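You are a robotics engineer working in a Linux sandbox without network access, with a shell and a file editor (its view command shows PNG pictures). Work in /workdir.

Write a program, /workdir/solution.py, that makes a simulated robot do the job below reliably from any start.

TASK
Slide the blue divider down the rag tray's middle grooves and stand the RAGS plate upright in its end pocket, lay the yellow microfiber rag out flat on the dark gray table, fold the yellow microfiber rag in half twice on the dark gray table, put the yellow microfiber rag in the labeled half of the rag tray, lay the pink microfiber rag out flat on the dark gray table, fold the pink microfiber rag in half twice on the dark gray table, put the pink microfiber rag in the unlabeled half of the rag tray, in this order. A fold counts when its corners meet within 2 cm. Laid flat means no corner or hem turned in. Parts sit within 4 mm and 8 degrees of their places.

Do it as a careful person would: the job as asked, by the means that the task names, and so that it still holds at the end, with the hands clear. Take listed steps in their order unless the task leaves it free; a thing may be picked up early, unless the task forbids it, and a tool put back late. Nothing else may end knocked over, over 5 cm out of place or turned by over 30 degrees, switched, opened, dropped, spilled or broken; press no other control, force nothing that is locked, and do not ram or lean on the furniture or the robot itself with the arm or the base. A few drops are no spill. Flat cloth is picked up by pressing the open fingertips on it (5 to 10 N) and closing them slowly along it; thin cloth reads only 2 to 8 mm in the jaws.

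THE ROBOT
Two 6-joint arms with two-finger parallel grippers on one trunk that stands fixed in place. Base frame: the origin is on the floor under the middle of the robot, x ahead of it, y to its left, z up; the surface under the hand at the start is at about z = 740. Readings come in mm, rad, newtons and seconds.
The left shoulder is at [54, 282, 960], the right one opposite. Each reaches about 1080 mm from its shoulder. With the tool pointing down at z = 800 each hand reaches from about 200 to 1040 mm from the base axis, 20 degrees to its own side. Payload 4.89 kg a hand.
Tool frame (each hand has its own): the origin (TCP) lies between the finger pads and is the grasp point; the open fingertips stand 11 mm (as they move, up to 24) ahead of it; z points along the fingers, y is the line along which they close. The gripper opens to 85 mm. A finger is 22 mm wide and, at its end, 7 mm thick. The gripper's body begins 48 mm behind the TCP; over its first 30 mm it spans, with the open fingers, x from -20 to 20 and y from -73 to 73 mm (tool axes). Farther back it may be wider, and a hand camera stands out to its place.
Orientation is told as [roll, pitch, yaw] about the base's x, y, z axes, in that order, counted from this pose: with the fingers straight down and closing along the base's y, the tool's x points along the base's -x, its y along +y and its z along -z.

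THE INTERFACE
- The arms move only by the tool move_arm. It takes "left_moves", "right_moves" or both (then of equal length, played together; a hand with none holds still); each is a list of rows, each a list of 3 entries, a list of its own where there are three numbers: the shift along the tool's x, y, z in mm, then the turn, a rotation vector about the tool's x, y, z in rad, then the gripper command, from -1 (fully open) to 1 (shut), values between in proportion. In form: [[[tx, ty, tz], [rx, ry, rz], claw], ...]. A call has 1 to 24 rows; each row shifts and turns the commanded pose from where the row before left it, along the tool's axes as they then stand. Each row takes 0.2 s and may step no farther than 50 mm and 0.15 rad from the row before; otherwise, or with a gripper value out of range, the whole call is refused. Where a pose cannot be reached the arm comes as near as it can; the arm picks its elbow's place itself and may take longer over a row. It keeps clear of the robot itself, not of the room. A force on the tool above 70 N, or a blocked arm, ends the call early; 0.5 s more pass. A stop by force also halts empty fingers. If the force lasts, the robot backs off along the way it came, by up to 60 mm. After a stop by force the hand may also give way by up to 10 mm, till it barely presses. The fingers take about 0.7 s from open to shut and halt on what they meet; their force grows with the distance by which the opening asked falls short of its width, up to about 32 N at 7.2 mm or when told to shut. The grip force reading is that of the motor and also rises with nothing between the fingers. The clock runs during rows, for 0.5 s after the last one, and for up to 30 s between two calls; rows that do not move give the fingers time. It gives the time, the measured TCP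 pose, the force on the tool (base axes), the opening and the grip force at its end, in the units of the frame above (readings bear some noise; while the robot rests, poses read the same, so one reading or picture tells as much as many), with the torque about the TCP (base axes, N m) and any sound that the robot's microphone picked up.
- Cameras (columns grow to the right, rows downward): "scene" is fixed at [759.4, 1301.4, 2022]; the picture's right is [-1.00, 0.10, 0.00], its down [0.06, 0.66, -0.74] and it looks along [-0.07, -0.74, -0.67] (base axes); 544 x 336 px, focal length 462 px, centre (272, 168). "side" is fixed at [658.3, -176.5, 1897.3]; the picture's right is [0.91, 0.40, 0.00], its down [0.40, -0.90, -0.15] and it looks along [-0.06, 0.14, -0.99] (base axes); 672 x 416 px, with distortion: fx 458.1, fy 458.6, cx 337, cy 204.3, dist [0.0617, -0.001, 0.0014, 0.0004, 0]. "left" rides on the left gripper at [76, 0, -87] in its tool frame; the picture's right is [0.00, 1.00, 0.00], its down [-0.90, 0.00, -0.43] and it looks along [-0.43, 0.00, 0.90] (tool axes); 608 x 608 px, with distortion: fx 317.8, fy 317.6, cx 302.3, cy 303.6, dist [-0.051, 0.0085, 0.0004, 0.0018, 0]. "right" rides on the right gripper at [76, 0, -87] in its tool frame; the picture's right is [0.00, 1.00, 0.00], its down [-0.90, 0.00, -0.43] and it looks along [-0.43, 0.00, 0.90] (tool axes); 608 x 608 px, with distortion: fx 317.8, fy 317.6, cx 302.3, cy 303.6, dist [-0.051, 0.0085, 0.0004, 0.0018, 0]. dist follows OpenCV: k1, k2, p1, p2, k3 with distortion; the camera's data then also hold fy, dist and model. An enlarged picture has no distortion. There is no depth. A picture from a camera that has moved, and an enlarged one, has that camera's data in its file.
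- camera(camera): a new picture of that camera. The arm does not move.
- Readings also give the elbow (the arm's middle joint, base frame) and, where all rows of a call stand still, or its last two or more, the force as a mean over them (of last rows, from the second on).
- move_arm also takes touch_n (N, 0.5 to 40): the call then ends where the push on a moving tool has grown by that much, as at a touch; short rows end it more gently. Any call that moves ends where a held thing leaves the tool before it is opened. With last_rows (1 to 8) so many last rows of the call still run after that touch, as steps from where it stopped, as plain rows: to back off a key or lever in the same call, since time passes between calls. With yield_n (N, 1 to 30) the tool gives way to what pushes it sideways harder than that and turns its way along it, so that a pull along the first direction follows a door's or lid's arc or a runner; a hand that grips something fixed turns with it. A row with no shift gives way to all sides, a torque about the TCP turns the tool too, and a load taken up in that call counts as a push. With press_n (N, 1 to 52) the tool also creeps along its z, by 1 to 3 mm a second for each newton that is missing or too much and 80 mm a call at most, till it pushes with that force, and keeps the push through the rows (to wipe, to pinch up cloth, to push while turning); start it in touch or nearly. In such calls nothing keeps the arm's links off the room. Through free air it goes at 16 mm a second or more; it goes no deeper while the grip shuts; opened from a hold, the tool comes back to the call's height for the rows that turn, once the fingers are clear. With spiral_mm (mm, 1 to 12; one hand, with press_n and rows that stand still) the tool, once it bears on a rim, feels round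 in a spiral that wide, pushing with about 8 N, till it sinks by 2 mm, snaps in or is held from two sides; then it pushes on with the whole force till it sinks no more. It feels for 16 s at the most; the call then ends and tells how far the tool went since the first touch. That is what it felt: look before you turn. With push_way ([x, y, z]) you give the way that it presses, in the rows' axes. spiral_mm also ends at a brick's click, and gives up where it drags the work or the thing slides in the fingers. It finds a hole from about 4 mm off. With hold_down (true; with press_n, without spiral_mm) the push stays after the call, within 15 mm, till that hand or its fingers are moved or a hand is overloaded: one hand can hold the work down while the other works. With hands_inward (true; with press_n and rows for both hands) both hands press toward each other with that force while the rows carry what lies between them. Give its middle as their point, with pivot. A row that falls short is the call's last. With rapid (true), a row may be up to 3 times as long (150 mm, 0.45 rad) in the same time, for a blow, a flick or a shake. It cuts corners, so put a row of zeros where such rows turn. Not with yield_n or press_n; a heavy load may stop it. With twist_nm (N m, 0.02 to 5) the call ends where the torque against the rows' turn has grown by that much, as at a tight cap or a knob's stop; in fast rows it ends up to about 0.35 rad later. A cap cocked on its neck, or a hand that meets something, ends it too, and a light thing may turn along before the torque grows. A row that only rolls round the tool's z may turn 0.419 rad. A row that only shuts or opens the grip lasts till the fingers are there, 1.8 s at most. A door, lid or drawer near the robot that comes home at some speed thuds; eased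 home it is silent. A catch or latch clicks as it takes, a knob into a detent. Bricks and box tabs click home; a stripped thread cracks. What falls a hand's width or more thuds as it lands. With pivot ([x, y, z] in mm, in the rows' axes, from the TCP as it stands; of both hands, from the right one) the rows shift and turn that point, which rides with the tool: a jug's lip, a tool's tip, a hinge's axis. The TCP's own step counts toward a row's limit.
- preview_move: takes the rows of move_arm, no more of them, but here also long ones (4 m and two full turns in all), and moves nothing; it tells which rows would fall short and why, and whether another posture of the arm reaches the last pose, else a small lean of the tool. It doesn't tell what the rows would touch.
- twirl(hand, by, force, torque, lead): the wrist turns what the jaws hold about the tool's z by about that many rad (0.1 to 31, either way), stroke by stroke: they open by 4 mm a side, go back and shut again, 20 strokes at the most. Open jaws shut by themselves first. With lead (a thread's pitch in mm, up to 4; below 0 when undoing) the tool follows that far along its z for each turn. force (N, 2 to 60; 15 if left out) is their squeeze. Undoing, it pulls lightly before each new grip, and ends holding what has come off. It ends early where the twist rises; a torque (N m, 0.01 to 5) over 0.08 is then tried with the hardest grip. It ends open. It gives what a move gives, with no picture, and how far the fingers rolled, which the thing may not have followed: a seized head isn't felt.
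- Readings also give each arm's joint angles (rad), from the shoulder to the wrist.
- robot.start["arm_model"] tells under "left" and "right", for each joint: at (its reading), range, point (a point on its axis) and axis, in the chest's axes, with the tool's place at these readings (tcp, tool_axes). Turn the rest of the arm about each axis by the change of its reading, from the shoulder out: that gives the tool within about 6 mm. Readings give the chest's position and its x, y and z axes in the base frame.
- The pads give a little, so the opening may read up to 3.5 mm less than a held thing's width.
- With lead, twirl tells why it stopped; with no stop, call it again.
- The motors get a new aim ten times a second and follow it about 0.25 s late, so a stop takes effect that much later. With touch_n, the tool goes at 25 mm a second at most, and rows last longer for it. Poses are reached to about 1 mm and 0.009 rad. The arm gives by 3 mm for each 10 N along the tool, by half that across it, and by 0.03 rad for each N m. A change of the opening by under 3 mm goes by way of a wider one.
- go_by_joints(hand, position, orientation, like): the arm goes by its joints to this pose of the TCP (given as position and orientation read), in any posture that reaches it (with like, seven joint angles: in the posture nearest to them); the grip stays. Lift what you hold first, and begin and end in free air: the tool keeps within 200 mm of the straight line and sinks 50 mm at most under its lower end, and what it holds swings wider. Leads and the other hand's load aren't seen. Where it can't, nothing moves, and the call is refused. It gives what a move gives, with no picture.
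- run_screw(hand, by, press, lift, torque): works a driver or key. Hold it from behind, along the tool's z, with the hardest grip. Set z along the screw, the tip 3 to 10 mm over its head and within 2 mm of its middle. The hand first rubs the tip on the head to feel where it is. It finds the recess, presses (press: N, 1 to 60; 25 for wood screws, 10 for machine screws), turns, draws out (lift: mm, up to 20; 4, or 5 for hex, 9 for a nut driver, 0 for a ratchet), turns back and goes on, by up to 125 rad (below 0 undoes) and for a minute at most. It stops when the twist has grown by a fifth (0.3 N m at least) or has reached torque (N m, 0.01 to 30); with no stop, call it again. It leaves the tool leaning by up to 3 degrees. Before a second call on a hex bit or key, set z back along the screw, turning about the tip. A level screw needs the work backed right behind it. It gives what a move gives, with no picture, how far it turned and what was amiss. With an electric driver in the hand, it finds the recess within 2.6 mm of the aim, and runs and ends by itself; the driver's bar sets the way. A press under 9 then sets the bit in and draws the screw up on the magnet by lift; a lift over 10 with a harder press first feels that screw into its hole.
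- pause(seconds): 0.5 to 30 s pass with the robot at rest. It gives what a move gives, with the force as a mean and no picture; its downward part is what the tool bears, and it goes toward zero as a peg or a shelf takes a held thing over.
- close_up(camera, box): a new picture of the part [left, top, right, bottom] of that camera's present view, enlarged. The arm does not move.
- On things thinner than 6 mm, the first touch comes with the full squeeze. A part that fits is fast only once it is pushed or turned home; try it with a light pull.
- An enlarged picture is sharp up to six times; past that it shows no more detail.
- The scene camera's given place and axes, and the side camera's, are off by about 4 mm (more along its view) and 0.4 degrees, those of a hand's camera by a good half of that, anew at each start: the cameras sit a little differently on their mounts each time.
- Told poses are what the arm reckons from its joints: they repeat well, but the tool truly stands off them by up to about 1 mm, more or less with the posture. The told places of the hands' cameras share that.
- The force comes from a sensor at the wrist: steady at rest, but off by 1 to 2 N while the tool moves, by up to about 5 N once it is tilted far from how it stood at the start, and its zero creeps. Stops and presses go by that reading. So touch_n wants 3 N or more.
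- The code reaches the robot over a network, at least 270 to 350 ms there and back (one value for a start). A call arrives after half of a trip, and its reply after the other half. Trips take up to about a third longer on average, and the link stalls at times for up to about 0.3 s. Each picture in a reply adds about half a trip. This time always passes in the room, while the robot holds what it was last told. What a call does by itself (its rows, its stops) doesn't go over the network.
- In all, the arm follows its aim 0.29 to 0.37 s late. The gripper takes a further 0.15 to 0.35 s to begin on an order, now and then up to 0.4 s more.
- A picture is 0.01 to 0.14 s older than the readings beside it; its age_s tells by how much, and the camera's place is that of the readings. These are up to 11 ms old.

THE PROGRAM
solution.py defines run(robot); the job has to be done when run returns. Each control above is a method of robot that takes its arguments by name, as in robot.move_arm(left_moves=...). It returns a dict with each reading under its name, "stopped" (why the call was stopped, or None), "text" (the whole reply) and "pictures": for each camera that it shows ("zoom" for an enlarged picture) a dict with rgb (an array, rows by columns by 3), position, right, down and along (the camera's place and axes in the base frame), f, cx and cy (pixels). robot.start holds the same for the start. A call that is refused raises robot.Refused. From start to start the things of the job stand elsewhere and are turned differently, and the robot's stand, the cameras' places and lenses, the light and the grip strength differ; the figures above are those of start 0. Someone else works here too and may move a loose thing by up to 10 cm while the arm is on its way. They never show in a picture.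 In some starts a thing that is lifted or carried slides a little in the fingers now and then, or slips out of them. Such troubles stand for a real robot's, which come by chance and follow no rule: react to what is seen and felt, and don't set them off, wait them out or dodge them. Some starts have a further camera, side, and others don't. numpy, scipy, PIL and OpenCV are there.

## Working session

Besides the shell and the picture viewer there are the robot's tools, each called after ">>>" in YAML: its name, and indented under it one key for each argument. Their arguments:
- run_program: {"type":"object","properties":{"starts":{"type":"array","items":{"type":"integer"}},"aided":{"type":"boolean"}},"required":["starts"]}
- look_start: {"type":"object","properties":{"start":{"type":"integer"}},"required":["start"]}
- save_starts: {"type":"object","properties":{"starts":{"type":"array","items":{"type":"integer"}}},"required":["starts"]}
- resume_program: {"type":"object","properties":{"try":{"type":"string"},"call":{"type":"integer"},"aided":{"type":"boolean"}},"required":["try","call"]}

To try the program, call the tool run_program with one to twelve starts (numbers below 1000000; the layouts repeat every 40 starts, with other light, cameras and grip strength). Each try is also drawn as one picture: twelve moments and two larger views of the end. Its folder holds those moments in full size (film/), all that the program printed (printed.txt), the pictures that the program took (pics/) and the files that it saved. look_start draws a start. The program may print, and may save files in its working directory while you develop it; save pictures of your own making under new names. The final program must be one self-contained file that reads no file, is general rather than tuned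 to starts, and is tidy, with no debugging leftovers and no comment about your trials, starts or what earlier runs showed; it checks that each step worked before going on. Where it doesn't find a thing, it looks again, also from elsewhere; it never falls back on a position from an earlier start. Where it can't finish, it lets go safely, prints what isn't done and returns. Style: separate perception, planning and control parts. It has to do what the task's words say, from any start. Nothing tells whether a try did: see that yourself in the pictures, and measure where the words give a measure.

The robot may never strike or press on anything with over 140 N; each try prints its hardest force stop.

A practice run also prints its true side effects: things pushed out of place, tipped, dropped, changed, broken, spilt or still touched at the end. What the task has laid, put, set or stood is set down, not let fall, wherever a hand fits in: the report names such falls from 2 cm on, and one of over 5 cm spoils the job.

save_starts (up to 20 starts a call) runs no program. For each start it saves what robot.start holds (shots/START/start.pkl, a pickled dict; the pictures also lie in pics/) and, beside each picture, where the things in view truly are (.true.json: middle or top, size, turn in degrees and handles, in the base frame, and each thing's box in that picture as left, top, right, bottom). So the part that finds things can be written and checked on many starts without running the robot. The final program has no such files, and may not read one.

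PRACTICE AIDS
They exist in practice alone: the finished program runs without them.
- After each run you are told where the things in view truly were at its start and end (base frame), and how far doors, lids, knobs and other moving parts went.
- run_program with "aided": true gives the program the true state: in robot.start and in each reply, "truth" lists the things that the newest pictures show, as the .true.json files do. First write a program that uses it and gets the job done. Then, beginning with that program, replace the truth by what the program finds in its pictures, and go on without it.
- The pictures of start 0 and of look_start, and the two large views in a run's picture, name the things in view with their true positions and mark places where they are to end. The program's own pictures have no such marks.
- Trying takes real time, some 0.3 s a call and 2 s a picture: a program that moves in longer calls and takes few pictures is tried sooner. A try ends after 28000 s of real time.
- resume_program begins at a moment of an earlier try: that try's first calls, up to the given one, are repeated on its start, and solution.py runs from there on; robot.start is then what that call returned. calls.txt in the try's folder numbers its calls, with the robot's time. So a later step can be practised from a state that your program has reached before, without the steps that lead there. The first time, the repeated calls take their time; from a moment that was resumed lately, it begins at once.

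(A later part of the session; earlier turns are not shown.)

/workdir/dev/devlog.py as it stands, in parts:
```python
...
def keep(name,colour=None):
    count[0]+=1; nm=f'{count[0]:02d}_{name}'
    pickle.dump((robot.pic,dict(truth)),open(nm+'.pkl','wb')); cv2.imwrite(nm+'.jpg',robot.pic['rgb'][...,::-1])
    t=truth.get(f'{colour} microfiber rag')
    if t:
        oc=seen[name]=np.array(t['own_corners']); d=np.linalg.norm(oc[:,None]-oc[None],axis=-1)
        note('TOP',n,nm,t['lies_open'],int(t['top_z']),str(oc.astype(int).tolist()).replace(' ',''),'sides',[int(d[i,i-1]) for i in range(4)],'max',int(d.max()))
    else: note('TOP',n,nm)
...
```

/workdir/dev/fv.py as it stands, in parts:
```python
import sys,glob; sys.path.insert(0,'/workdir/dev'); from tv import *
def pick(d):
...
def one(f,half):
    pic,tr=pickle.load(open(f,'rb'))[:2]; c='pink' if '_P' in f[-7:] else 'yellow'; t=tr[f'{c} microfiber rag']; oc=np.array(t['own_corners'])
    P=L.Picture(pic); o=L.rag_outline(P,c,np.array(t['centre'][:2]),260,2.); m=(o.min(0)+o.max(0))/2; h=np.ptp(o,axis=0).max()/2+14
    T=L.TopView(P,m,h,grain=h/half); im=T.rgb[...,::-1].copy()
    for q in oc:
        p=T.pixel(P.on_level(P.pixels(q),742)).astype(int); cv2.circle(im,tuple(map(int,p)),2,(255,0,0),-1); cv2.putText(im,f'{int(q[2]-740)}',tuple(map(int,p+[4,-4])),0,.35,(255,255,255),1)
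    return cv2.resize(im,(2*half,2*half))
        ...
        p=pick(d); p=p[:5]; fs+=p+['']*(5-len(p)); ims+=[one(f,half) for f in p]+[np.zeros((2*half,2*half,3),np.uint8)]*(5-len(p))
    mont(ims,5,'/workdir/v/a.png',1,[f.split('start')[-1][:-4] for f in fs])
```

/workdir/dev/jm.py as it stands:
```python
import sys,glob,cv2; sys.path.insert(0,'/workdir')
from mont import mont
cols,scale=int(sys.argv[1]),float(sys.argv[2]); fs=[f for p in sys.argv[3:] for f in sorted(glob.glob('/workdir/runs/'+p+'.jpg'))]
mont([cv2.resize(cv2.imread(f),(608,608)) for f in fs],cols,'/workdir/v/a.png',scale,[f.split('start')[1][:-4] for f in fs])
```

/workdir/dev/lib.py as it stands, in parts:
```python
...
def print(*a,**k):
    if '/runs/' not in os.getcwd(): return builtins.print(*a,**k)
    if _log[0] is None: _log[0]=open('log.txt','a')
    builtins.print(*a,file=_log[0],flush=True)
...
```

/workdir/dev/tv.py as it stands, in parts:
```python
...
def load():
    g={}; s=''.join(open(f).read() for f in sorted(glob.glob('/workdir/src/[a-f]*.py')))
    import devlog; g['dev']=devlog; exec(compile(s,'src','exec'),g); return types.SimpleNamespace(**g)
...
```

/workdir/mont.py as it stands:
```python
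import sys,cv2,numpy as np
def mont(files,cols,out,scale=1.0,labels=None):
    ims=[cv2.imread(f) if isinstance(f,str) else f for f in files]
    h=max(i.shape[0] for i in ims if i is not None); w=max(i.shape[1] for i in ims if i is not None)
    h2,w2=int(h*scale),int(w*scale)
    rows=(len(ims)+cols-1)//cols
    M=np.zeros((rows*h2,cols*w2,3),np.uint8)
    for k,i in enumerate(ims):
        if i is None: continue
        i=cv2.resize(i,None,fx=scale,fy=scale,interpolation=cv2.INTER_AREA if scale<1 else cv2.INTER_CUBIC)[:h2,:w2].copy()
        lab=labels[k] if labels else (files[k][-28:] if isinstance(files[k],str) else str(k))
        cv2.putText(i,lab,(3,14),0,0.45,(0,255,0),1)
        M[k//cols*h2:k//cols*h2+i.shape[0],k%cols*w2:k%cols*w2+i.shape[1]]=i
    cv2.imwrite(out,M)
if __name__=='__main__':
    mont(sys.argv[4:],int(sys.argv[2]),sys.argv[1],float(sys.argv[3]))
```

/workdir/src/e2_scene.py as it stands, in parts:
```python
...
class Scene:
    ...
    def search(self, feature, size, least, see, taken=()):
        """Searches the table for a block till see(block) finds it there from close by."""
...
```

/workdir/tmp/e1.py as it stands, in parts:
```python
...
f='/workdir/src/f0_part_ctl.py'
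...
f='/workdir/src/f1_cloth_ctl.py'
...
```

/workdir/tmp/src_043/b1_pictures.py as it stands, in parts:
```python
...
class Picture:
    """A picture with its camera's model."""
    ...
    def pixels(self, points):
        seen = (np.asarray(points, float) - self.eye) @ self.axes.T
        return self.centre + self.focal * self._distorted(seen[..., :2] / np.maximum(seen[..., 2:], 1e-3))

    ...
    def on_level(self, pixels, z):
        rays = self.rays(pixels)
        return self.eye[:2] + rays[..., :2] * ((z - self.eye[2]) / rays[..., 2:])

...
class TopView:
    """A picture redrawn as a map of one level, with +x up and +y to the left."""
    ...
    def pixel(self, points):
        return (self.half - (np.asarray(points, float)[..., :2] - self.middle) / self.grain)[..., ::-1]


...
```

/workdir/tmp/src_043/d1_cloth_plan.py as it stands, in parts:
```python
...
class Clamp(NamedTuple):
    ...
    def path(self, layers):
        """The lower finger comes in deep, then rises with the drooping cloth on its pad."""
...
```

```bash
cd /workdir; cat > tmp/cv.py <<'E'
import sys,glob; sys.path.insert(0,'/workdir/dev'); from tv import *
ims=[];names=[]
for a in sys.argv[1:]:
    a,_,k=a.partition(':'); f=glob.glob(f'/workdir/runs/{a}*.pkl')[0]
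    pic,tr=pickle.load(open(f,'rb'))[:2]; c='pink' if '_P' in f[-7:] else 'yellow'; oc=np.array(tr[f'{c} microfiber rag']['own_corners']); q=oc[int(k) if k else oc[:,2].argmax()]
    P=L.Picture(pic); T=L.TopView(P,q,65,grain=.5); im=T.rgb[...,::-1].copy(); im=cv2.convertScaleAbs(im,alpha=1.15)
    for q in oc:
        p=T.pixel(P.on_level(P.pixels(q),742)).astype(int); cv2.circle(im,tuple(map(int,p)),2,(255,0,0),-1); cv2.putText(im,f'{int(q[2]-740)}',tuple(map(int,p+[4,-4])),0,.35,(255,255,255),1)
    ims.append(im); names.append(a.split('start')[-1])
mont(ims,5,'/workdir/v/a.png',1,names)
E
ls runs/044_start172/*_P.pkl runs/044_start160/*_Y.pkl runs/044_start167/*_Y.pkl | sed 's/.*start//; s/.pkl//' | tr '\n' ' '; python3 tmp/cv.py 044_start160/{19:1,19:2,38,39} 044_start167/{17:1,18:1,18:2} 044_start171/37 044_start172/20 044_start173/21
```

```text
160/12_layflat_Y 160/13_layflat_Y 160/14_layflat_Y 160/15_layflat_Y 160/16_layflat_Y 160/17_layflat_Y 160/18_layflat_Y 160/19_layflat_Y 160/20_toedge_Y 160/21_free_Y 160/22_free_Y 160/23_fold_Y 160/24_rise_Y 160/25_rise_Y 160/26_toedge_Y 160/27_toedge_Y 160/28_free_Y 160/29_free_Y 160/30_fold_Y 160/31_toedge_Y 160/32_toedge_Y 160/33_tray_Y 167/12_layflat_Y 167/13_layflat_Y 167/14_layflat_Y 167/15_layflat_Y 167/16_layflat_Y 167/17_layflat_Y 167/18_layflat_Y 167/19_toedge_Y 167/20_free_Y 167/21_free_Y 167/22_fold_Y 167/23_rise_Y 167/24_rise_Y 167/25_toedge_Y 167/26_toedge_Y 167/27_free_Y 167/28_free_Y 167/29_fold_Y 167/30_toedge_Y 167/31_toedge_Y 167/32_tray_Y 172/12_park_P 172/13_park_P 172/37_layflat_P 172/38_layflat_P 172/39_layflat_P 172/40_layflat_P 172/41_layflat_P 172/42_toedge_P 172/43_toedge_P 172/44_toedge_P 172/45_free_P 172/46_free_P 172/47_fold_P 172/48_rise_P 172/49_rise_P 172/50_toedge_P 172/51_toedge_P 172/52_free_P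 172/53_free_P 172/54_fold_P 172/55_toedge_P 172/56_toedge_P 172/57_tray_P 
```

View /workdir/v/a.png

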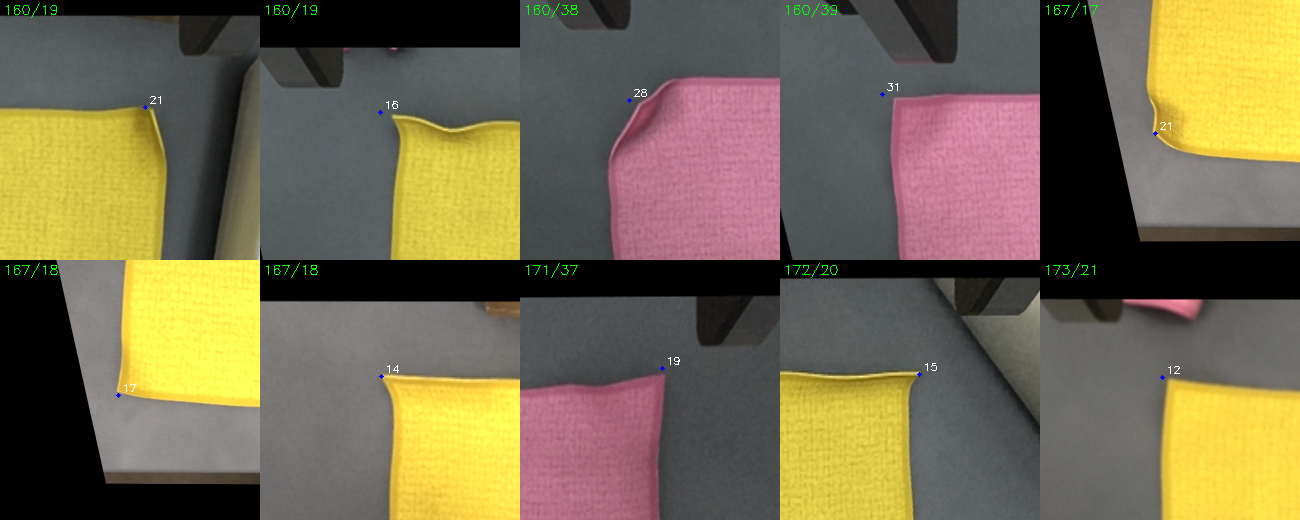

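```bash
cd /workdir; cat > tmp/sp.py <<'E'
import sys,glob,re,numpy as np
for d in sorted(sum([glob.glob(f'/workdir/runs/{r}_start*') for r in sys.argv[1:]],[])):
    L=open(d+'/log.txt').read().split('\n'); top=None; cl=None; span=None; dr=None
    for l in L:
        if l.startswith('draw'): dr=l
        if l.startswith('clamps'): cl=[eval(x) for x in re.findall(r'\[[^\]]*\]',l)]
        if l.startswith('span'): span=int(l.split()[1])
        m=re.match(r'TOP \d+ (\d+)_layflat_(.) ([\d.]+) \d+ (\S+)',l)
        if m:
            oc=np.array(eval(m[4]))
            if span and float(m[3])>.9:
                far=np.argsort(-oc[:,0])[:2]; far=far[np.argsort(-oc[far,1])]; near=[i for i in np.argsort(-oc[:,1]) if i not in far]
                print(d.split('/')[-1].replace('_start','/'),m[1],m[2],'far',oc[far,2]-740,'near',oc[near,2]-740,'| before far',top[far,2]-740,'x',top[far,0]-int(cl[0][0]),'span',span,[c[4:] for c in cl],dr.split()[1:3],dr.split()[-6:-4])
            top=oc; span=None
E
python3 tmp/sp.py 043 044 | sed "s/'//g"
```

```text
043/1 07 Y far [1 1] near [1 1] | before far [1 3] x [27 28] span 250 [[0.0, 0.65, -0.2], [0.0, 0.7, -0.2]] [3.23, 298] [10, 10]
043/124 10 P far [1 1] near [3 1] | before far [ 1 11] x [19 20] span 258 [[0.0, 0.5, -0.2], [0.0, 0.7, -0.2]] [2.74, 283] [4, 4]
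043/139 07 P far [14  1] near [1 1] | before far [2 1] x [48 51] span 254 [[-0.45, 0.4, -0.2], [-0.1, 0.7, -0.2]] [3.24, 292] [10, 10]
043/17 07 Y far [1 1] near [1 1] | before far [1 2] x [25 23] span 248 [[0.0, 0.7, -0.2], [0.0, 0.7, -0.1]] [3.35, 294] [4, 4]
043/18 08 Y far [5 1] near [1 1] | before far [1 4] x [21 29] span 258 [[0.0, 0.45, -0.2], [-0.1, 0.7, 0.4]] [3.39, 281] [10, 10]
043/2 06 Y far [1 1] near [12  1] | before far [1 2] x [53 55] span 248 [[0.0, 0.65, -0.2], [0.0, 0.7, -0.2]] [3.35, 295] [9, 9]
043/45 07 P far [12  1] near [1 1] | before far [1 1] x [63 47] span 248 [[0.0, 0.65, -0.2], [0.0, 0.7, -0.2]] [2.48, 278] [5, 5]
043/46 08 P far [1 1] near [1 1] | before far [3 1] x [17 26] span 251 [[0.0, 0.7, -0.2], [0.0, 0.7, 0.3]] [3.27, 298] [3, 3]
043/48 11 P far [1 1] near [8 1] | before far [3 1] x [28 30] span 249 [[0.0, 0.65, -0.2], [0.0, 0.7, 0.3]] [3.28, 291] [8, 8]
043/48 14 P far [ 1 10] near [2 1] | before far [8 1] x [26 26] span 250 [[0.0, 0.65, -0.2], [0.0, 0.7, 0.3]] [3.31, 283] [3, 3]
043/9 06 Y far [1 1] near [20  2] | before far [1 2] x [49 44] span 250 [[-0.3, 0.45, -0.2], [0.0, 0.7, -0.2]] [3.33, 295] [11, 11]
043/91 06 Y far [2 1] near [1 3] | before far [1 1] x [53 59] span 252 [[0.8, 0.7, -0.2], [0.0, 0.7, -0.2]] [3.35, 294] [10, 10]
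043/98 09 Y far [13  1] near [1 1] | before far [1 4] x [19 31] span 252 [[0.0, 0.45, -0.2], [-0.1, 0.7, 0.4]] [3.11, 292] [10, 10]
044/160 19 Y far [16 21] near [1 4] | before far [8 1] x [132 101] span 252 [[0.0, 0.5, -0.2], [0.0, 0.7, -0.2]] [2.11, 272] [3, 3]
044/160 38 P far [28  1] near [1 1] | before far [4 1] x [69 21] span 244 [[0.0, 0.6, -0.2], [0.0, 0.7, -0.2]] [2.13, 245] [4, 4]
044/165 20 Y far [1 9] near [3 1] | before far [1 7] x [24 23] span 289 [[0.0, 0.7, -0.2], [0.0, 0.7, -0.2]] [2.23, 296] [7, 7]
044/165 40 P far [12  1] near [1 1] | before far [1 1] x [60 47] span 256 [[0.0, 0.65, -0.2], [0.0, 0.7, -0.2]] [2.49, 281] [6, 6]
044/166 18 Y far [1 3] near [1 3] | before far [1 1] x [27 30] span 254 [[0.0, 0.7, -0.2], [0.0, 0.7, 0.3]] [3.23, 284] [22, 4]
044/166 37 P far [1 1] near [1 1] | before far [2 1] x [33 40] span 249 [[0.0, 0.7, -0.2], [0.0, 0.7, 0.3]] [3.22, 273] [14, 14]
044/167 17 Y far [14  1] near [21  1] | before far [2 2] x [45 45] span 256 [[0.0, 0.7, -0.2], [0.0, 0.7, -0.2]] [3.33, 296] [17, 17]
044/167 37 P far [1 1] near [1 1] | before far [2 8] x [31 35] span 255 [[0.0, 0.7, -0.2], [0.0, 0.7, -0.2]] [3.07, 299] [15, 15]
044/168 19 Y far [1 1] near [1 1] | before far [1 2] x [54 54] span 250 [[0.0, 0.65, -0.2], [0.0, 0.7, 0.3]] [3.27, 300] [12, 12]
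044/168 38 P far [1 1] near [1 1] | before far [5 1] x [26 35] span 246 [[0.0, 0.65, -0.2], [0.0, 0.7, 0.3]] [3.33, 297] [9, 9]
044/170 22 Y far [1 2] near [1 1] | before far [1 1] x [21 24] span 254 [[0.0, 0.7, -0.2], [0.0, 0.7, -0.2]] [3.23, 281] [17, 17]
044/170 42 P far [1 5] near [1 1] | before far [2 1] x [31 37] span 259 [[0.0, 0.7, -0.2], [0.0, 0.7, -0.2]] [2.69, 299] [11, 11]
044/171 15 Y far [1 1] near [1 2] | before far [1 1] x [49 58] span 250 [[0.8, 0.7, -0.2], [0.0, 0.7, -0.2]] [3.36, 294] [9, 9]
044/171 37 P far [ 1 19] near [1 1] | before far [1 1] x [120  49] span 265 [[0.8, 0.7, -0.2], [0.0, 0.7, -0.2]] [3.33, 287] [5, 5]
044/172 19 Y far [16  1] near [1 1] | before far [5 3] x [52 50] span 266 [[0.0, 0.65, -0.2], [0.0, 0.7, -0.2]] [2.42, 295] [12, 12]
044/172 20 Y far [ 1 15] near [5 2] | before far [1 1] x [126  42] span 256 [[0.0, 0.65, -0.2], [0.0, 0.7, -0.2]] [3.21, 293] [9, 9]
044/172 41 P far [1 1] near [1 1] | before far [3 1] x [32 31] span 249 [[0.0, 0.65, -0.2], [0.0, 0.7, -0.2]] [3.31, 294] [12, 12]
044/173 21 Y far [12  1] near [1 1] | before far [1 1] x [37 36] span 249 [[0.0, 0.7, -0.2], [0.0, 0.7, -0.2]] [2.84, 292] [5, 5]
044/173 41 P far [1 1] near [1 1] | before far [4 1] x [54 66] span 252 [[0.0, 0.7, -0.2], [0.0, 0.7, -0.2]] [2.98, 295] [14, 14]
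044/176 15 Y far [1 5] near [1 1] | before far [1 2] x [51 52] span 252 [[0.0, 0.65, -0.2], [0.0, 0.7, -0.2]] [3.32, 298] [9, 9]
```

```bash
cd /workdir; grep -E "TOP 172 4[1-9]|^clamps" runs/044_start172/log.txt | tail -11 | cut -c1-150| sed 's/sides.*//'; ls runs/044_start{174,168,173}/*.jpg | grep -E "grip|hover|stuck|plate" | sed 's/.*start//' | tr '\n' ' '; python3 dev/jm.py 5 0.42 '044_start172/4[2-8]*' '044_start167/3[12]*' '044_start160/33*'
```

```text
TOP 172 41_layflat_P 0.99 746 [[427,197,741],[430,-94,741],[724,-99,741],[723,192,741]] 
TOP 172 42_toedge_P 0.98 747 [[421,165,741],[421,-124,741],[715,-131,741],[709,159,741]] 
TOP 172 43_toedge_P 0.99 745 [[393,166,741],[386,-123,725],[673,-146,741],[688,146,741]] 
TOP 172 44_toedge_P 0.98 746 [[387,166,735],[386,-123,725],[672,-143,741],[682,149,741]] 
clamps [403.46, 130.3, 22.3, -1.57, 0.0, 0.7, -0.2] [403.46, -96.15, 27.13, 1.57, 0.0, 0.65, -0.2]
TOP 172 45_free_P 0.57 837 [[509,164,835],[517,-113,817],[425,-150,741],[404,145,741]] 
TOP 172 46_free_P 0.57 837 [[509,164,835],[517,-113,817],[425,-150,741],[404,145,741]] 
TOP 172 47_fold_P 0.51 758 [[391,145,742],[441,-127,742],[416,-150,741],[390,144,741]] 
TOP 172 48_rise_P 0.51 758 [[391,145,742],[441,-127,742],[416,-150,741],[390,144,741]] 
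TOP 172 49_rise_P 0.51 758 [[391,145,742],[441,-127,742],[416,-150,741],[390,144,741]] 
clamps [403.46, 68.15, 16.99, -1.57, 0.0, 0.7, -0.2] [403.46, -26.42, 22.09, 1.57, -0.15, 0.65, -0.2]
168/03_gripped.jpg 168/04_hover.jpg 168/06_see_plate.jpg 168/07_gripped.jpg 168/08_hover.jpg 168/09_stuck.jpg 168/10_see_plate.jpg 168/11_gripped.jpg 168/12_hover.jpg 173/03_gripped.jpg 173/04_hover.jpg 173/06_see_plate.jpg 173/07_gripped.jpg 173/08_hover.jpg 173/09_see_plate.jpg 173/10_gripped.jpg 173/11_hover.jpg 174/03_gripped.jpg 174/04_hover.jpg 174/06_see_plate.jpg 174/07_gripped.jpg 174/08_hover.jpg 174/09_stuck.jpg 174/10_see_plate.jpg 174/11_see_plate.jpg 174/13_see_plate.jpg 174/15_see_plate.jpg 174/17_see_plate.jpg 174/19_see_plate.jpg 174/21_see_plate.jpg 174/23_see_plate.jpg 174/25_see_plate.jpg 174/27_see_plate.jpg 174/29_see_plate.jpg 174/31_see_plate.jpg 174/33_see_plate.jpg 
```

View /workdir/v/a.png

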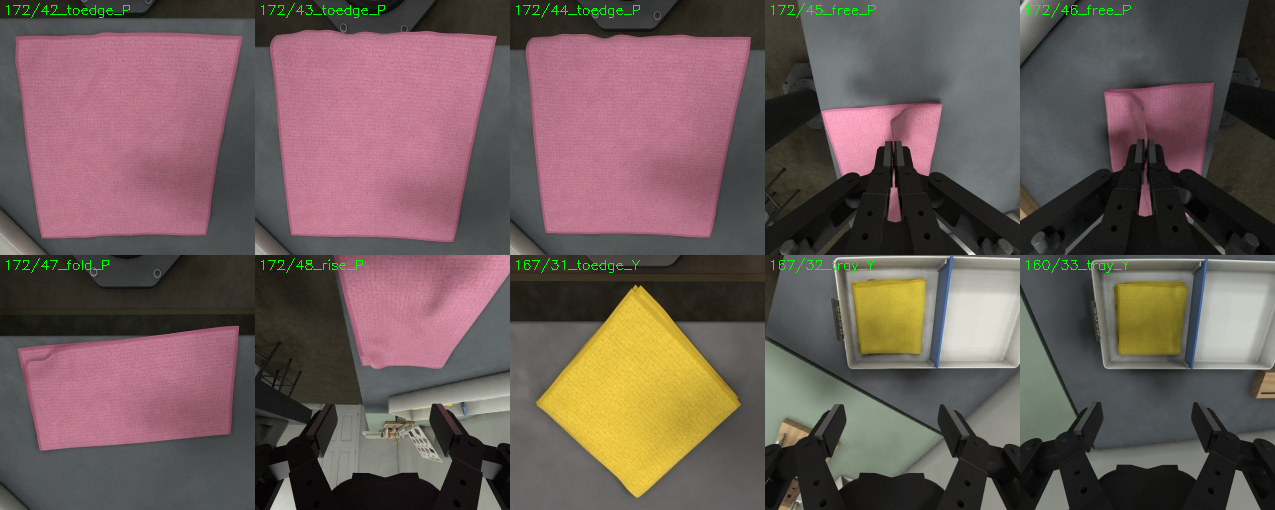

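```bash
cd /workdir; cat > tmp/sp2.py <<'E'
import sys,glob,re,numpy as np
rows=[]
for d in sorted(sum([glob.glob(f'/workdir/runs/{r}_start*') for r in sys.argv[1:]],[])):
    L=open(d+'/log.txt').read().split('\n'); top=None; cl=None
    for l in L:
        if l.startswith('clamps'): cl=[eval(x) for x in re.findall(r'\[[^\]]*\]',l)]
        m=re.match(r'TOP \d+ (\d+)_(toedge|free)_(.) ([\d.]+) \d+ (\S+)',l)
        if m:
            oc=np.array(eval(m[5]))
            if m[2]=='toedge': top=oc
            elif top is not None and float(m[4])>.4:
                near=np.argsort(top[:,0])[:2]; near=near[np.argsort(-top[near,1])]
                for i,c,h in zip(near,cl,'LR'): rows.append((int(top[i,2]-740),round(c[2]),int(oc[i,2]-740-c[2]),h,c[4],c[5],d[-8:]))
                top=None
            else: top=None
for r in sorted(rows): print(*r,end=' | ')
E
python3 tmp/sp2.py 043 044;  python3 dev/jm.py 5 0.42 '044_start174/0[789]*' '044_start174/10*' '044_start174/04*' '044_start168/0[789]*' '044_start173/0[78]*'
```

```text
-25 26 87 L 0.0 0.65 _start98 | -22 30 83 R 0.0 0.65 start172 | -19 23 82 R 0.0 0.7 start168 | -18 25 82 R 0.0 0.7 start167 | -18 28 51 R 0.0 0.65 _start45 | -17 25 80 R 0.0 0.7 start160 | -17 26 81 R 0.0 0.7 start139 | -16 26 77 R 0.0 0.7 start165 | -15 24 78 L 0.0 0.7 start173 | -15 27 49 R 0.0 0.65 start172 | -14 25 75 L 0.0 0.7 start171 | -14 26 74 L 0.0 0.65 _start45 | -14 27 74 R 0.0 0.7 _start18 | -14 28 77 R 0.0 0.7 start171 | -13 22 75 R 0.0 0.7 start176 | -13 24 82 L 0.0 0.65 _start18 | -13 26 78 R 0.0 0.7 _start46 | -13 26 81 R 0.0 0.7 start166 | -13 28 74 R 0.0 0.65 start165 | -12 22 73 R 0.0 0.7 start170 | -12 24 62 R 0.0 0.7 start167 | -12 24 74 L 0.0 0.7 start170 | -12 25 72 R 0.0 0.7 start171 | -12 27 75 R 0.0 0.7 _start17 | -11 22 78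 R 0.0 0.7 3_start2 | -11 24 79 L 0.0 0.65 start139 | -11 29 77 R 0.0 0.65 _start91 | -10 23 74 L 0.0 0.7 _start46 | -10 23 76 L 0.0 0.5 start160 | -10 23 76 L 0.0 0.7 _start91 | -10 26 76 L 0.0 0.6 start160 | -9 23 73 L 0.0 0.7 start170 | -9 24 55 L 0.0 0.65 start165 | -9 24 74 L 0.0 0.7 start166 | -9 24 77 L 0.0 0.65 start176 | -9 24 78 L 0.0 0.7 start173 | -9 25 75 R 0.0 0.7 start173 | -9 25 76 L 0.0 0.65 3_start1 | -7 22 74 L 0.0 0.65 start168 | -7 23 64 R 0.0 0.7 _start48 | -7 23 74 L 0.0 0.7 start167 | -7 23 82 R 0.0 0.7 start124 | -7 26 81 L 0.0 0.65 start172 | -6 24 71 L 0.0 0.65 start168 | -6 24 76 L 0.0 0.65 _start48 | -5 22 72 L 0.0 0.7 start172 | -5 23 73 R 0.0 0.7 start170 | -5 24 74 L 0.0 0.7 _start17 | -5 24 75 R 0.0 0.7 start166 | -5 24 76 R 0.0 0.7 start168 | -5 25 71 L 0.0 0.65 start165 | -4 22 88 L 0.0 0.5 start124 | -4 24 73 L 0.0 0.7 start166 | -4 24 77 R 0.0 0.7 3_start9 | -3 24 76 R 0.0 0.7 3_start1 | -2 21 77 L 0.0 0.7 start171 | -1 21 71 R 0.0 0.7 start173 | -1 21 77 R 0.0 0.7 start160 | 0 27 60 R 0.0 0.7 _start98 | 11 25 80 L 0.0 0.7 start167 | 12 23 80 L 0.0 0.65 3_start2 | 14 23 78 L -0.3 0.5 3_start9 | 
```

View /workdir/v/a.png

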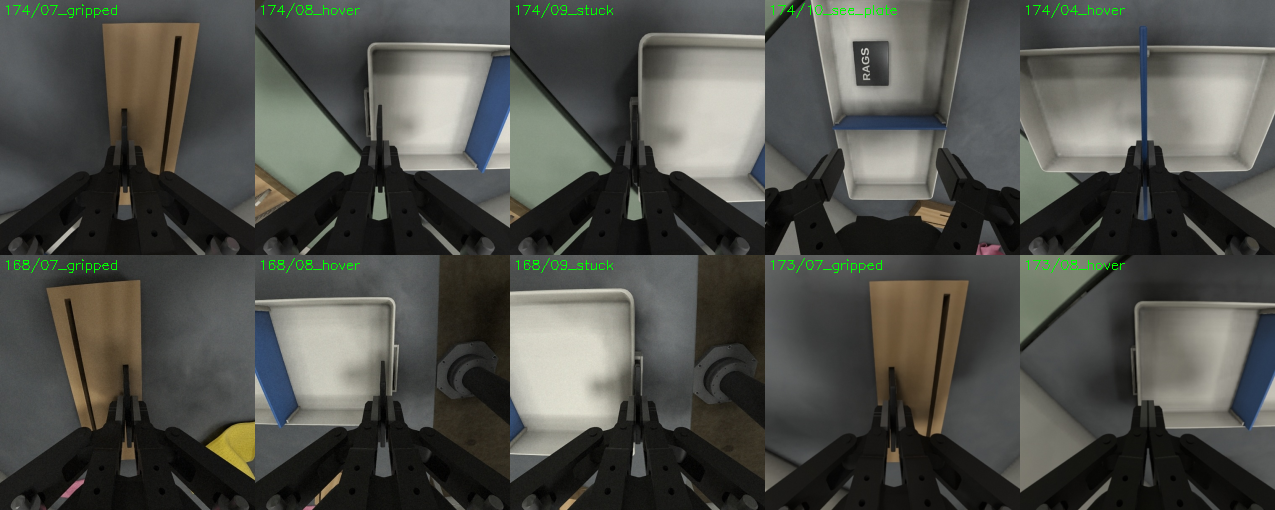

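```bash
cd /workdir; cat > tmp/sl.py <<'E'
import sys,glob,pickle,re,numpy as np
np.set_printoptions(precision=1,suppress=True)
n=0;first=True
for d in sorted(glob.glob('/workdir/runs/0[34]*_start*')):
    fs=sorted(glob.glob(d+'/*.pkl')); name=None; g=None
    for f in fs:
        if 'see_' in f: name='tray divider' if 'divider' in f else 'label plate'
        if not re.search('gripped|hover|stuck',f) or not name: continue
        pic,tr=pickle.load(open(f,'rb'))[:2]
        if name not in tr: continue
        t=tr[name]; A=np.array([pic['right'],pic['down'],pic['along']]); 
        x=-0.9035*A[1]-0.4286*A[2]; z=-0.4286*A[1]+0.9035*A[2]; y=A[0]; tcp=np.array(pic['position'])-76*x+87*z
        rel=np.array([x,y,z])@(np.array(t['centre'])-tcp)
        if first: print(t); first=False
        if 'gripped' in f: g=rel; n+=1
        elif g is not None and (np.abs(rel-g).max()>1.6 or t.get('tilt',0)>1.5): print(f.split('runs/')[1],name[-5:],rel-g,'tilt',t.get('tilt'),'lean',round(np.degrees(np.arccos(-z[2])),1))
print(n)
E
python3 tmp/sl.py; sed -n 36,62p runs/044_start173/log.txt | cut -c1-200; grep -n "find_tray\|see_tray\|stow" runs/044_start170/log.txt | head -5
```

```text
{'name': 'tray divider', 'centre': [867.0, -131.0, 775.0], 'size': [188.0, 4.0, 58.0], 'yaw': -119.0, 'tilt': 0, 'foot_top_z': [746.0, 804.0]}
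039_start10/06_stuck.pkl vider [ 0.3 -0.   0.3] tilt 2 lean 0.8
039_start10/07_hover.pkl vider [ 0.2 -0.8  4.8] tilt 1 lean nan
039_start10/08_stuck.pkl vider [ 0.5 -0.8  4.6] tilt 3 lean 0.6
039_start10/09_hover.pkl vider [-0.1 -1.   4.9] tilt 3 lean nan
039_start10/10_stuck.pkl vider [ 0.  -0.4  4.1] tilt 4 lean 0.5
039_start10/11_hover.pkl vider [-0.1 -0.4  4. ] tilt 4 lean nan
039_start10/12_stuck.pkl vider [-0.1 -0.9  4.2] tilt 5 lean nan
039_start10/13_hover.pkl vider [-0.1 -0.3  4.8] tilt 5 lean 0.4
039_start10/14_stuck.pkl vider [-0.4 -0.4  4.1] tilt 6 lean nan
039_start10/15_hover.pkl vider [-0.2 -1.   4.8] tilt 5 lean 0.8
039_start10/16_stuck.pkl vider [-0.3 -0.   3.9] tilt 5 lean nan
039_start17/08_hover.pkl plate [-1.8 -0.9 -0.3] tilt 0 lean 0.8
039_start17/09_stuck.pkl plate [-4.9 -0.6 -3.3] tilt 16 lean 0.5
039_start17/10_hover.pkl plate [-3.9 -0.7 -3.9] tilt 16 lean 0.2
039_start17/11_stuck.pkl plate [-3.9 -1.2 -3.6] tilt 16 lean 0.2
039_start17/12_hover.pkl plate [-4.4 -0.5 -3.4] tilt 16 lean 0.6
039_start17/13_stuck.pkl plate [-4.7 -1.2 -3.8] tilt 16 lean nan
039_start17/14_hover.pkl plate [-4.6 -0.6 -3.4] tilt 16 lean 0.7
039_start17/15_stuck.pkl plate [-4.6 -1.1 -3.2] tilt 16 lean 0.5
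039_start17/16_hover.pkl plate [-5.  -1.1 -3.9] tilt 16 lean nan
039_start17/17_stuck.pkl plate [-4.3 -0.3 -3.6] tilt 16 lean nan
039_start17/18_hover.pkl plate [-4.4 -1.3 -3.3] tilt 16 lean 0.7
039_start17/19_stuck.pkl plate [-4.7 -0.4 -4.2] tilt 15 lean 0.5
039_start4/08_hover.pkl plate [1.9 0.8 0.6] tilt 0 lean 0.3
039_start5/04_hover.pkl vider [ 0.9 -2.3 -0.3] tilt 0 lean nan
039_start5/08_hover.pkl plate [ 0.8 -1.7 -0. ] tilt 1 lean nan
039_start7/04_hover.pkl vider [-0.4  1.4  9.3] tilt 0 lean nan
039_start7/05_stuck.pkl vider [-0.   1.7  9.4] tilt 0 lean 0.4
039_start7/06_hover.pkl vider [0.1 1.2 9.5] tilt 0 lean nan
039_start7/07_stuck.pkl vider [ 0.2  1.7 13.8] tilt 3 lean 0.4
039_start7/08_hover.pkl vider [ 0.2  1.6 14.2] tilt 4 lean nan
039_start7/09_stuck.pkl vider [ 0.1  1.7 13.8] tilt 3 lean 0.6
039_start7/10_hover.pkl vider [ 0.   0.8 14. ] tilt 3 lean 0.1
039_start7/11_stuck.pkl vider [ 0.3  1.5 13.6] tilt 3 lean 0.3
039_start7/12_hover.pkl vider [ 0.1  1.2 19.1] tilt 3 lean 0.5
039_start7/13_stuck.pkl vider [-0.4  1.3 18.6] tilt 2 lean 0.7
039_start7/14_hover.pkl vider [-0.5  1.1 19.3] tilt 3 lean nan
039_start7/15_stuck.pkl vider [-0.1  1.4 18.6] tilt 2 lean 0.6
039_start9/04_hover.pkl vider [-1.6  1.1  3.7] tilt 0 lean nan
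039_start9/05_stuck.pkl vider [-1.1  0.9  4.2] tilt 0 lean nan
039_start9/06_hover.pkl vider [-1.3  1.4  3.7] tilt 0 lean 0.2
039_start9/07_stuck.pkl vider [-1.   1.9  4.1] tilt 0 lean 0.6
039_start9/08_hover.pkl vider [-1.6  1.   3.7] tilt 0 lean nan
039_start9/09_stuck.pkl vider [-1.7  1.7  9.4] tilt 0 lean nan
039_start9/10_hover.pkl vider [-1.5  1.2  9.2] tilt 0 lean 0.6
039_start9/11_stuck.pkl vider [-0.8  0.9  9.3] tilt 0 lean 0.3
039_start9/12_hover.pkl vider [-1.5  1.6  9.4] tilt 0 lean nan
039_start9/13_stuck.pkl vider [-1.3  1.2  9.2] tilt 0 lean nan
039_start9/14_hover.pkl vider [-1.4  1.1  9.1] tilt 0 lean 0.2
039_start9/15_stuck.pkl vider [-0.9  1.3 36.4] tilt 0 lean 0.3
040_start10/09_hover.pkl plate [ 1.9  0.3 -0.3] tilt 0 lean nan
044_start160/08_hover.pkl plate [-0.5 -0.7  5.5] tilt 0 lean 0.5
044_start166/04_hover.pkl vider [ 0.5 -0.5  4.6] tilt 0 lean nan
044_start168/09_stuck.pkl plate [ 0.7 -0.6  3.4] tilt 16 lean nan
044_start173/08_hover.pkl plate [-333.2  279.3   81.1] tilt 0 lean nan
044_start173/11_hover.pkl plate [0.4 0.6 3.5] tilt 0 lean nan
044_start174/09_stuck.pkl plate [-0.1 -0.2 11.6] tilt 0 lean nan
70
TOP 173 05_seated
nearer None None
[69.0 #35] look_from:1240 n=14 l [480, 430, 1000] F[0.5, -0.1, 0.1] w85.2 r [862, -218, 913] F[-0.1, -0.3, 0.0] w84.8
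TOP 173 06_see_plate
standing (array([ 844.3, -144.3]), np.float64(103.11), array([-1.3, -0.6]))
[71.3 #37] grasp:1439 n=3 r [845, -144, 841] F[-0.2, -0.3, 0.0] w26.4
[72.8 #38] grasp:1440 n=2 r [844, -144, 806] F[-0.8, 0.0, 0.4] w26.4
[79.6 #39] grasp:1441 n=3 r [844, -144, 805] F[-0.8, 0.0, 0.3] w4.8
TOP 173 07_gripped
offset 0.23
[82.4 #41] grasp:1448 n=6 r [845, -145, 885] F[-0.2, 0.0, -0.4] w0.0
[87.5 #42] look_from:1240 n=20 l [480, 431, 1000] F[0.4, -0.2, 0.0] w85.2 r [899, -575, 884] F[-0.3, 0.3, 0.3] w0.0
TOP 173 08_hover
tray (array([-0.1, -0.2]), np.float64(0.12))
[89.3 #44] lower:1461 n=1 r [915, -585, 865] F[-0.1, 0.3, 0.8] w0.0
[95.2 #45] lower:1462 n=24 touch_n r [915, -584, 821] F[-0.2, 0.2, 0.2] w0.0
[97.4 #46] lower:1462 n=9 touch_n r [915, -584, 814] F[-0.2, 0.0, 1.5] w0.0 stopped in row 7 (right hand): the force on the tool changed by as much as was asked; the commanded pose now lies on the row
RETRY install the plate has slipped out of the fingers
nearer None None
[100.5 #47] look_from:1240 n=10 l [480, 430, 1000] F[0.2, 0.0, 0.0] w85.2 r [863, -218, 913] F[-0.1, -0.2, 0.1] w85.2
TOP 173 09_see_plate
standing (array([ 844.5, -143.3]), np.float64(103.4), array([-1. ,  0.4]))
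[102.8 #49] grasp:1439 n=3 r [845, -144, 840] F[-0.2, -0.1, -0.2] w25.6
[104.2 #50] grasp:1440 n=2 r [844, -142, 806] F[-0.4, -0.2, 0.0] w25.6
[106.3 #51] grasp:1441 n=3 r [844, -144, 805] F[-0.4, 0.2, 0.2] w4.4
TOP 173 10_gripped
offset 0.4
252:[462.2 #235] stow:1838 n=24 r [759, -299, 1029] F[-0.4, -0.3, -0.3] w5.1
253:[466.6 #236] stow:1838 n=13 r [846, -582, 957] F[-0.6, -0.4, -0.2] w5.1
254:[470.5 #237] stow:1840 n=15 r [714, -470, 785] F[-0.3, -0.5, 0.2] w5.4
255:[473.6 #238] stow:1841 n=11 r [714, -472, 879] F[-0.6, -0.5, -0.6] w18.4
397:[741.3 #370] stow:1838 n=24 r [788, -286, 1026] F[-0.7, 0.1, -0.2] w4.1/workdir/tmp/sl.py:16: RuntimeWarning: invalid value encountered in arccos
  elif g is not None and (np.abs(rel-g).max()>1.6 or t.get('tilt',0)>1.5): print(f.split('runs/')[1],name[-5:],rel-g,'tilt',t.get('tilt'),'lean',round(np.degrees(np.arccos(-z[2])),1))
```

```bash
cd /workdir; ls runs/044_start163/pics | head -20 | tr '\n' ' '; cat tmp/p4.py | head -8; python3 - <<'E'
import glob,pickle
last=None
for f in sorted(glob.glob('runs/044_start170/*.pkl')):
    t=pickle.load(open(f,'rb'))[1].get('rag tray')
    if t and t['centre']!=last: print(f,t['centre']); last=t['centre']
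E
grep -E "look_from|search" runs/044_start170/log.txt | cut -c1-110 | sed -n 14,30p; grep -E "TOP 176 (29|30)|view:" runs/044_start176/log.txt | tail -7 | cut -c1-150
```

```text
000_left.json 000_left.png 000_right.json 000_right.png 000_scene.json 000_scene.png 000_side.json 000_side.png 002_left.json 002_left.png 003_right.json 003_right.png 006_right.json 006_right.png 008_right.json 008_right.png 011_right.json 011_right.png 013_right.json 013_right.png from p3 import *
import json
def pic(f):
    d=json.load(open(f[:-4]+'.json')); d['rgb']=cv2.imread(f)[...,::-1]; return L.Picture(d)
if __name__=='__main__':
    f=sorted(glob.glob('/workdir/runs/039_start2/pics/*right.png'))[2]; print(f); P=pic(f); _,tray,_=scene(2)
    b,s=L.search_block(P,L.brightness,L.TRAY_SIZE,tray.middle,322); print(b.middle-tray.middle,b.angle,tray.angle,s)
    for r in (9,3):
runs/044_start170/01_holder.pkl [723.0, -376.0, 765.0]
runs/044_start170/07_seated.pkl [724.0, -376.0, 765.0]
runs/044_start170/18_layflat_Y.pkl [754.0, -415.0, 765.0]
runs/044_start170/19_layflat_Y.pkl [751.0, -420.0, 765.0]
runs/044_start170/37_tray_Y.pkl [750.0, -420.0, 765.0]
[81.5 #45] look_from:1240 n=14 l [480, 430, 1000] F[-0.6, -0.5, 0.3] w85.3 r [874, -304, 913] F[0.2, -0.7, -0.
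[98.9 #52] look_from:1240 n=18 l [479, 430, 1000] F[0.3, 0.3, -0.4] w85.3 r [738, -546, 885] F[0.3, -0.1, -0.6
[113.9 #59] look_from:1240 n=7 l [480, 431, 1000] F[-0.3, -0.3, -0.1] w85.3 r [741, -566, 919] F[0.5, -0.3, -0
[122.5 #61] look_from:1240 n=8 l [810, 329, 1140] F[0.2, 0.2, -0.2] w85.3 r [480, -431, 1000] F[-0.2, 0.1, -0.
[140.8 #74] look_from:1240 n=5 l [812, 330, 1141] F[0.2, -0.1, 0.0] w85.3 r [480, -431, 1000] F[-0.2, -0.4, -0
[354.4 #183] look_from:1240 n=8 l [591, -38, 854] F[-2.0, 2.0, 0.8] w85.3 r [480, -430, 999] F[0.1, -0.1, -0.5
[357.6 #185] look_from:1240 n=9 l [480, 430, 999] F[-0.5, 0.0, 0.1] w85.3 r [596, 65, 854] F[0.0, -0.7, 1.8] w
[446.2 #231] look_from:1240 n=8 l [480, 430, 1000] F[-0.4, -0.1, 0.2] w85.3 r [800, -362, 1028] F[-0.5, -0.5, 
[475.5 #239] look_from:1240 n=5 l [480, 430, 1000] F[-0.4, 0.0, 0.5] w85.3 r [834, -503, 980] F[-1.5, -0.2, 0.
[478.6 #241] look_from:1240 n=7 l [810, 328, 1140] F[-0.5, 0.4, 0.6] w85.3 r [480, -430, 999] F[-0.4, -0.1, -0
[620.7 #309] look_from:1240 n=8 l [591, -57, 855] F[-1.8, 2.0, 0.5] w85.3 r [480, -430, 999] F[-0.6, -0.1, 0.1
[624.1 #311] look_from:1240 n=9 l [479, 430, 1000] F[-0.5, 0.1, -0.2] w85.3 r [596, 47, 854] F[0.2, -0.4, 2.7]
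[726.1 #366] look_from:1240 n=8 l [481, 430, 999] F[-0.8, -0.1, 0.5] w84.3 r [826, -407, 1029] F[-1.0, -0.2, -
[753.1 #374] look_from:1240 n=5 l [480, 430, 999] F[-0.9, 0.0, 0.3] w84.3 r [819, -315, 980] F[-1.1, -0.1, -0.
[344.3 #170] view:1562 n=5 l [534, 93, 1045] F[0.1, -0.6, 0.1] w84.5 r [480, -430, 1000] F[0.5, -0.3, 0.3] w85.3
TOP 176 29_tray_Y 0.27 760 [[599,-330,747],[598,-343,750],[596,-338,748],[599,-331,748]] sides [1, 13, 5, 7] max 13
[382.0 #185] view:1562 n=5 l [901, 230, 1042] F[-0.6, -0.1, -0.1] w84.5 r [480, -430, 1001] F[0.3, 0.2, 0.7] w85.3
TOP 176 30_layflat_P 0.28 794 [[985,325,741],[967,215,741],[1037,150,741],[865,195,741]] sides [176, 111, 95, 177] max 182
[385.1 #188] view:1562 n=3 l [899, 232, 1042] F[0.4, -1.0, -0.5] w84.5 r [480, -430, 1000] F[0.3, -0.1, 1.0] w85.3
[388.4 #191] view:1562 n=3 l [899, 231, 1042] F[-0.7, -0.4, 0.1] w84.5 r [480, -430, 1000] F[0.2, 0.2, 1.1] w85.3
[391.4 #194] view:1562 n=3 l [900, 230, 1041] F[-0.2, -0.8, -0.6] w84.5 r [480, -430, 1001] F[0.2, 0.3, 0.2] w85.3
```

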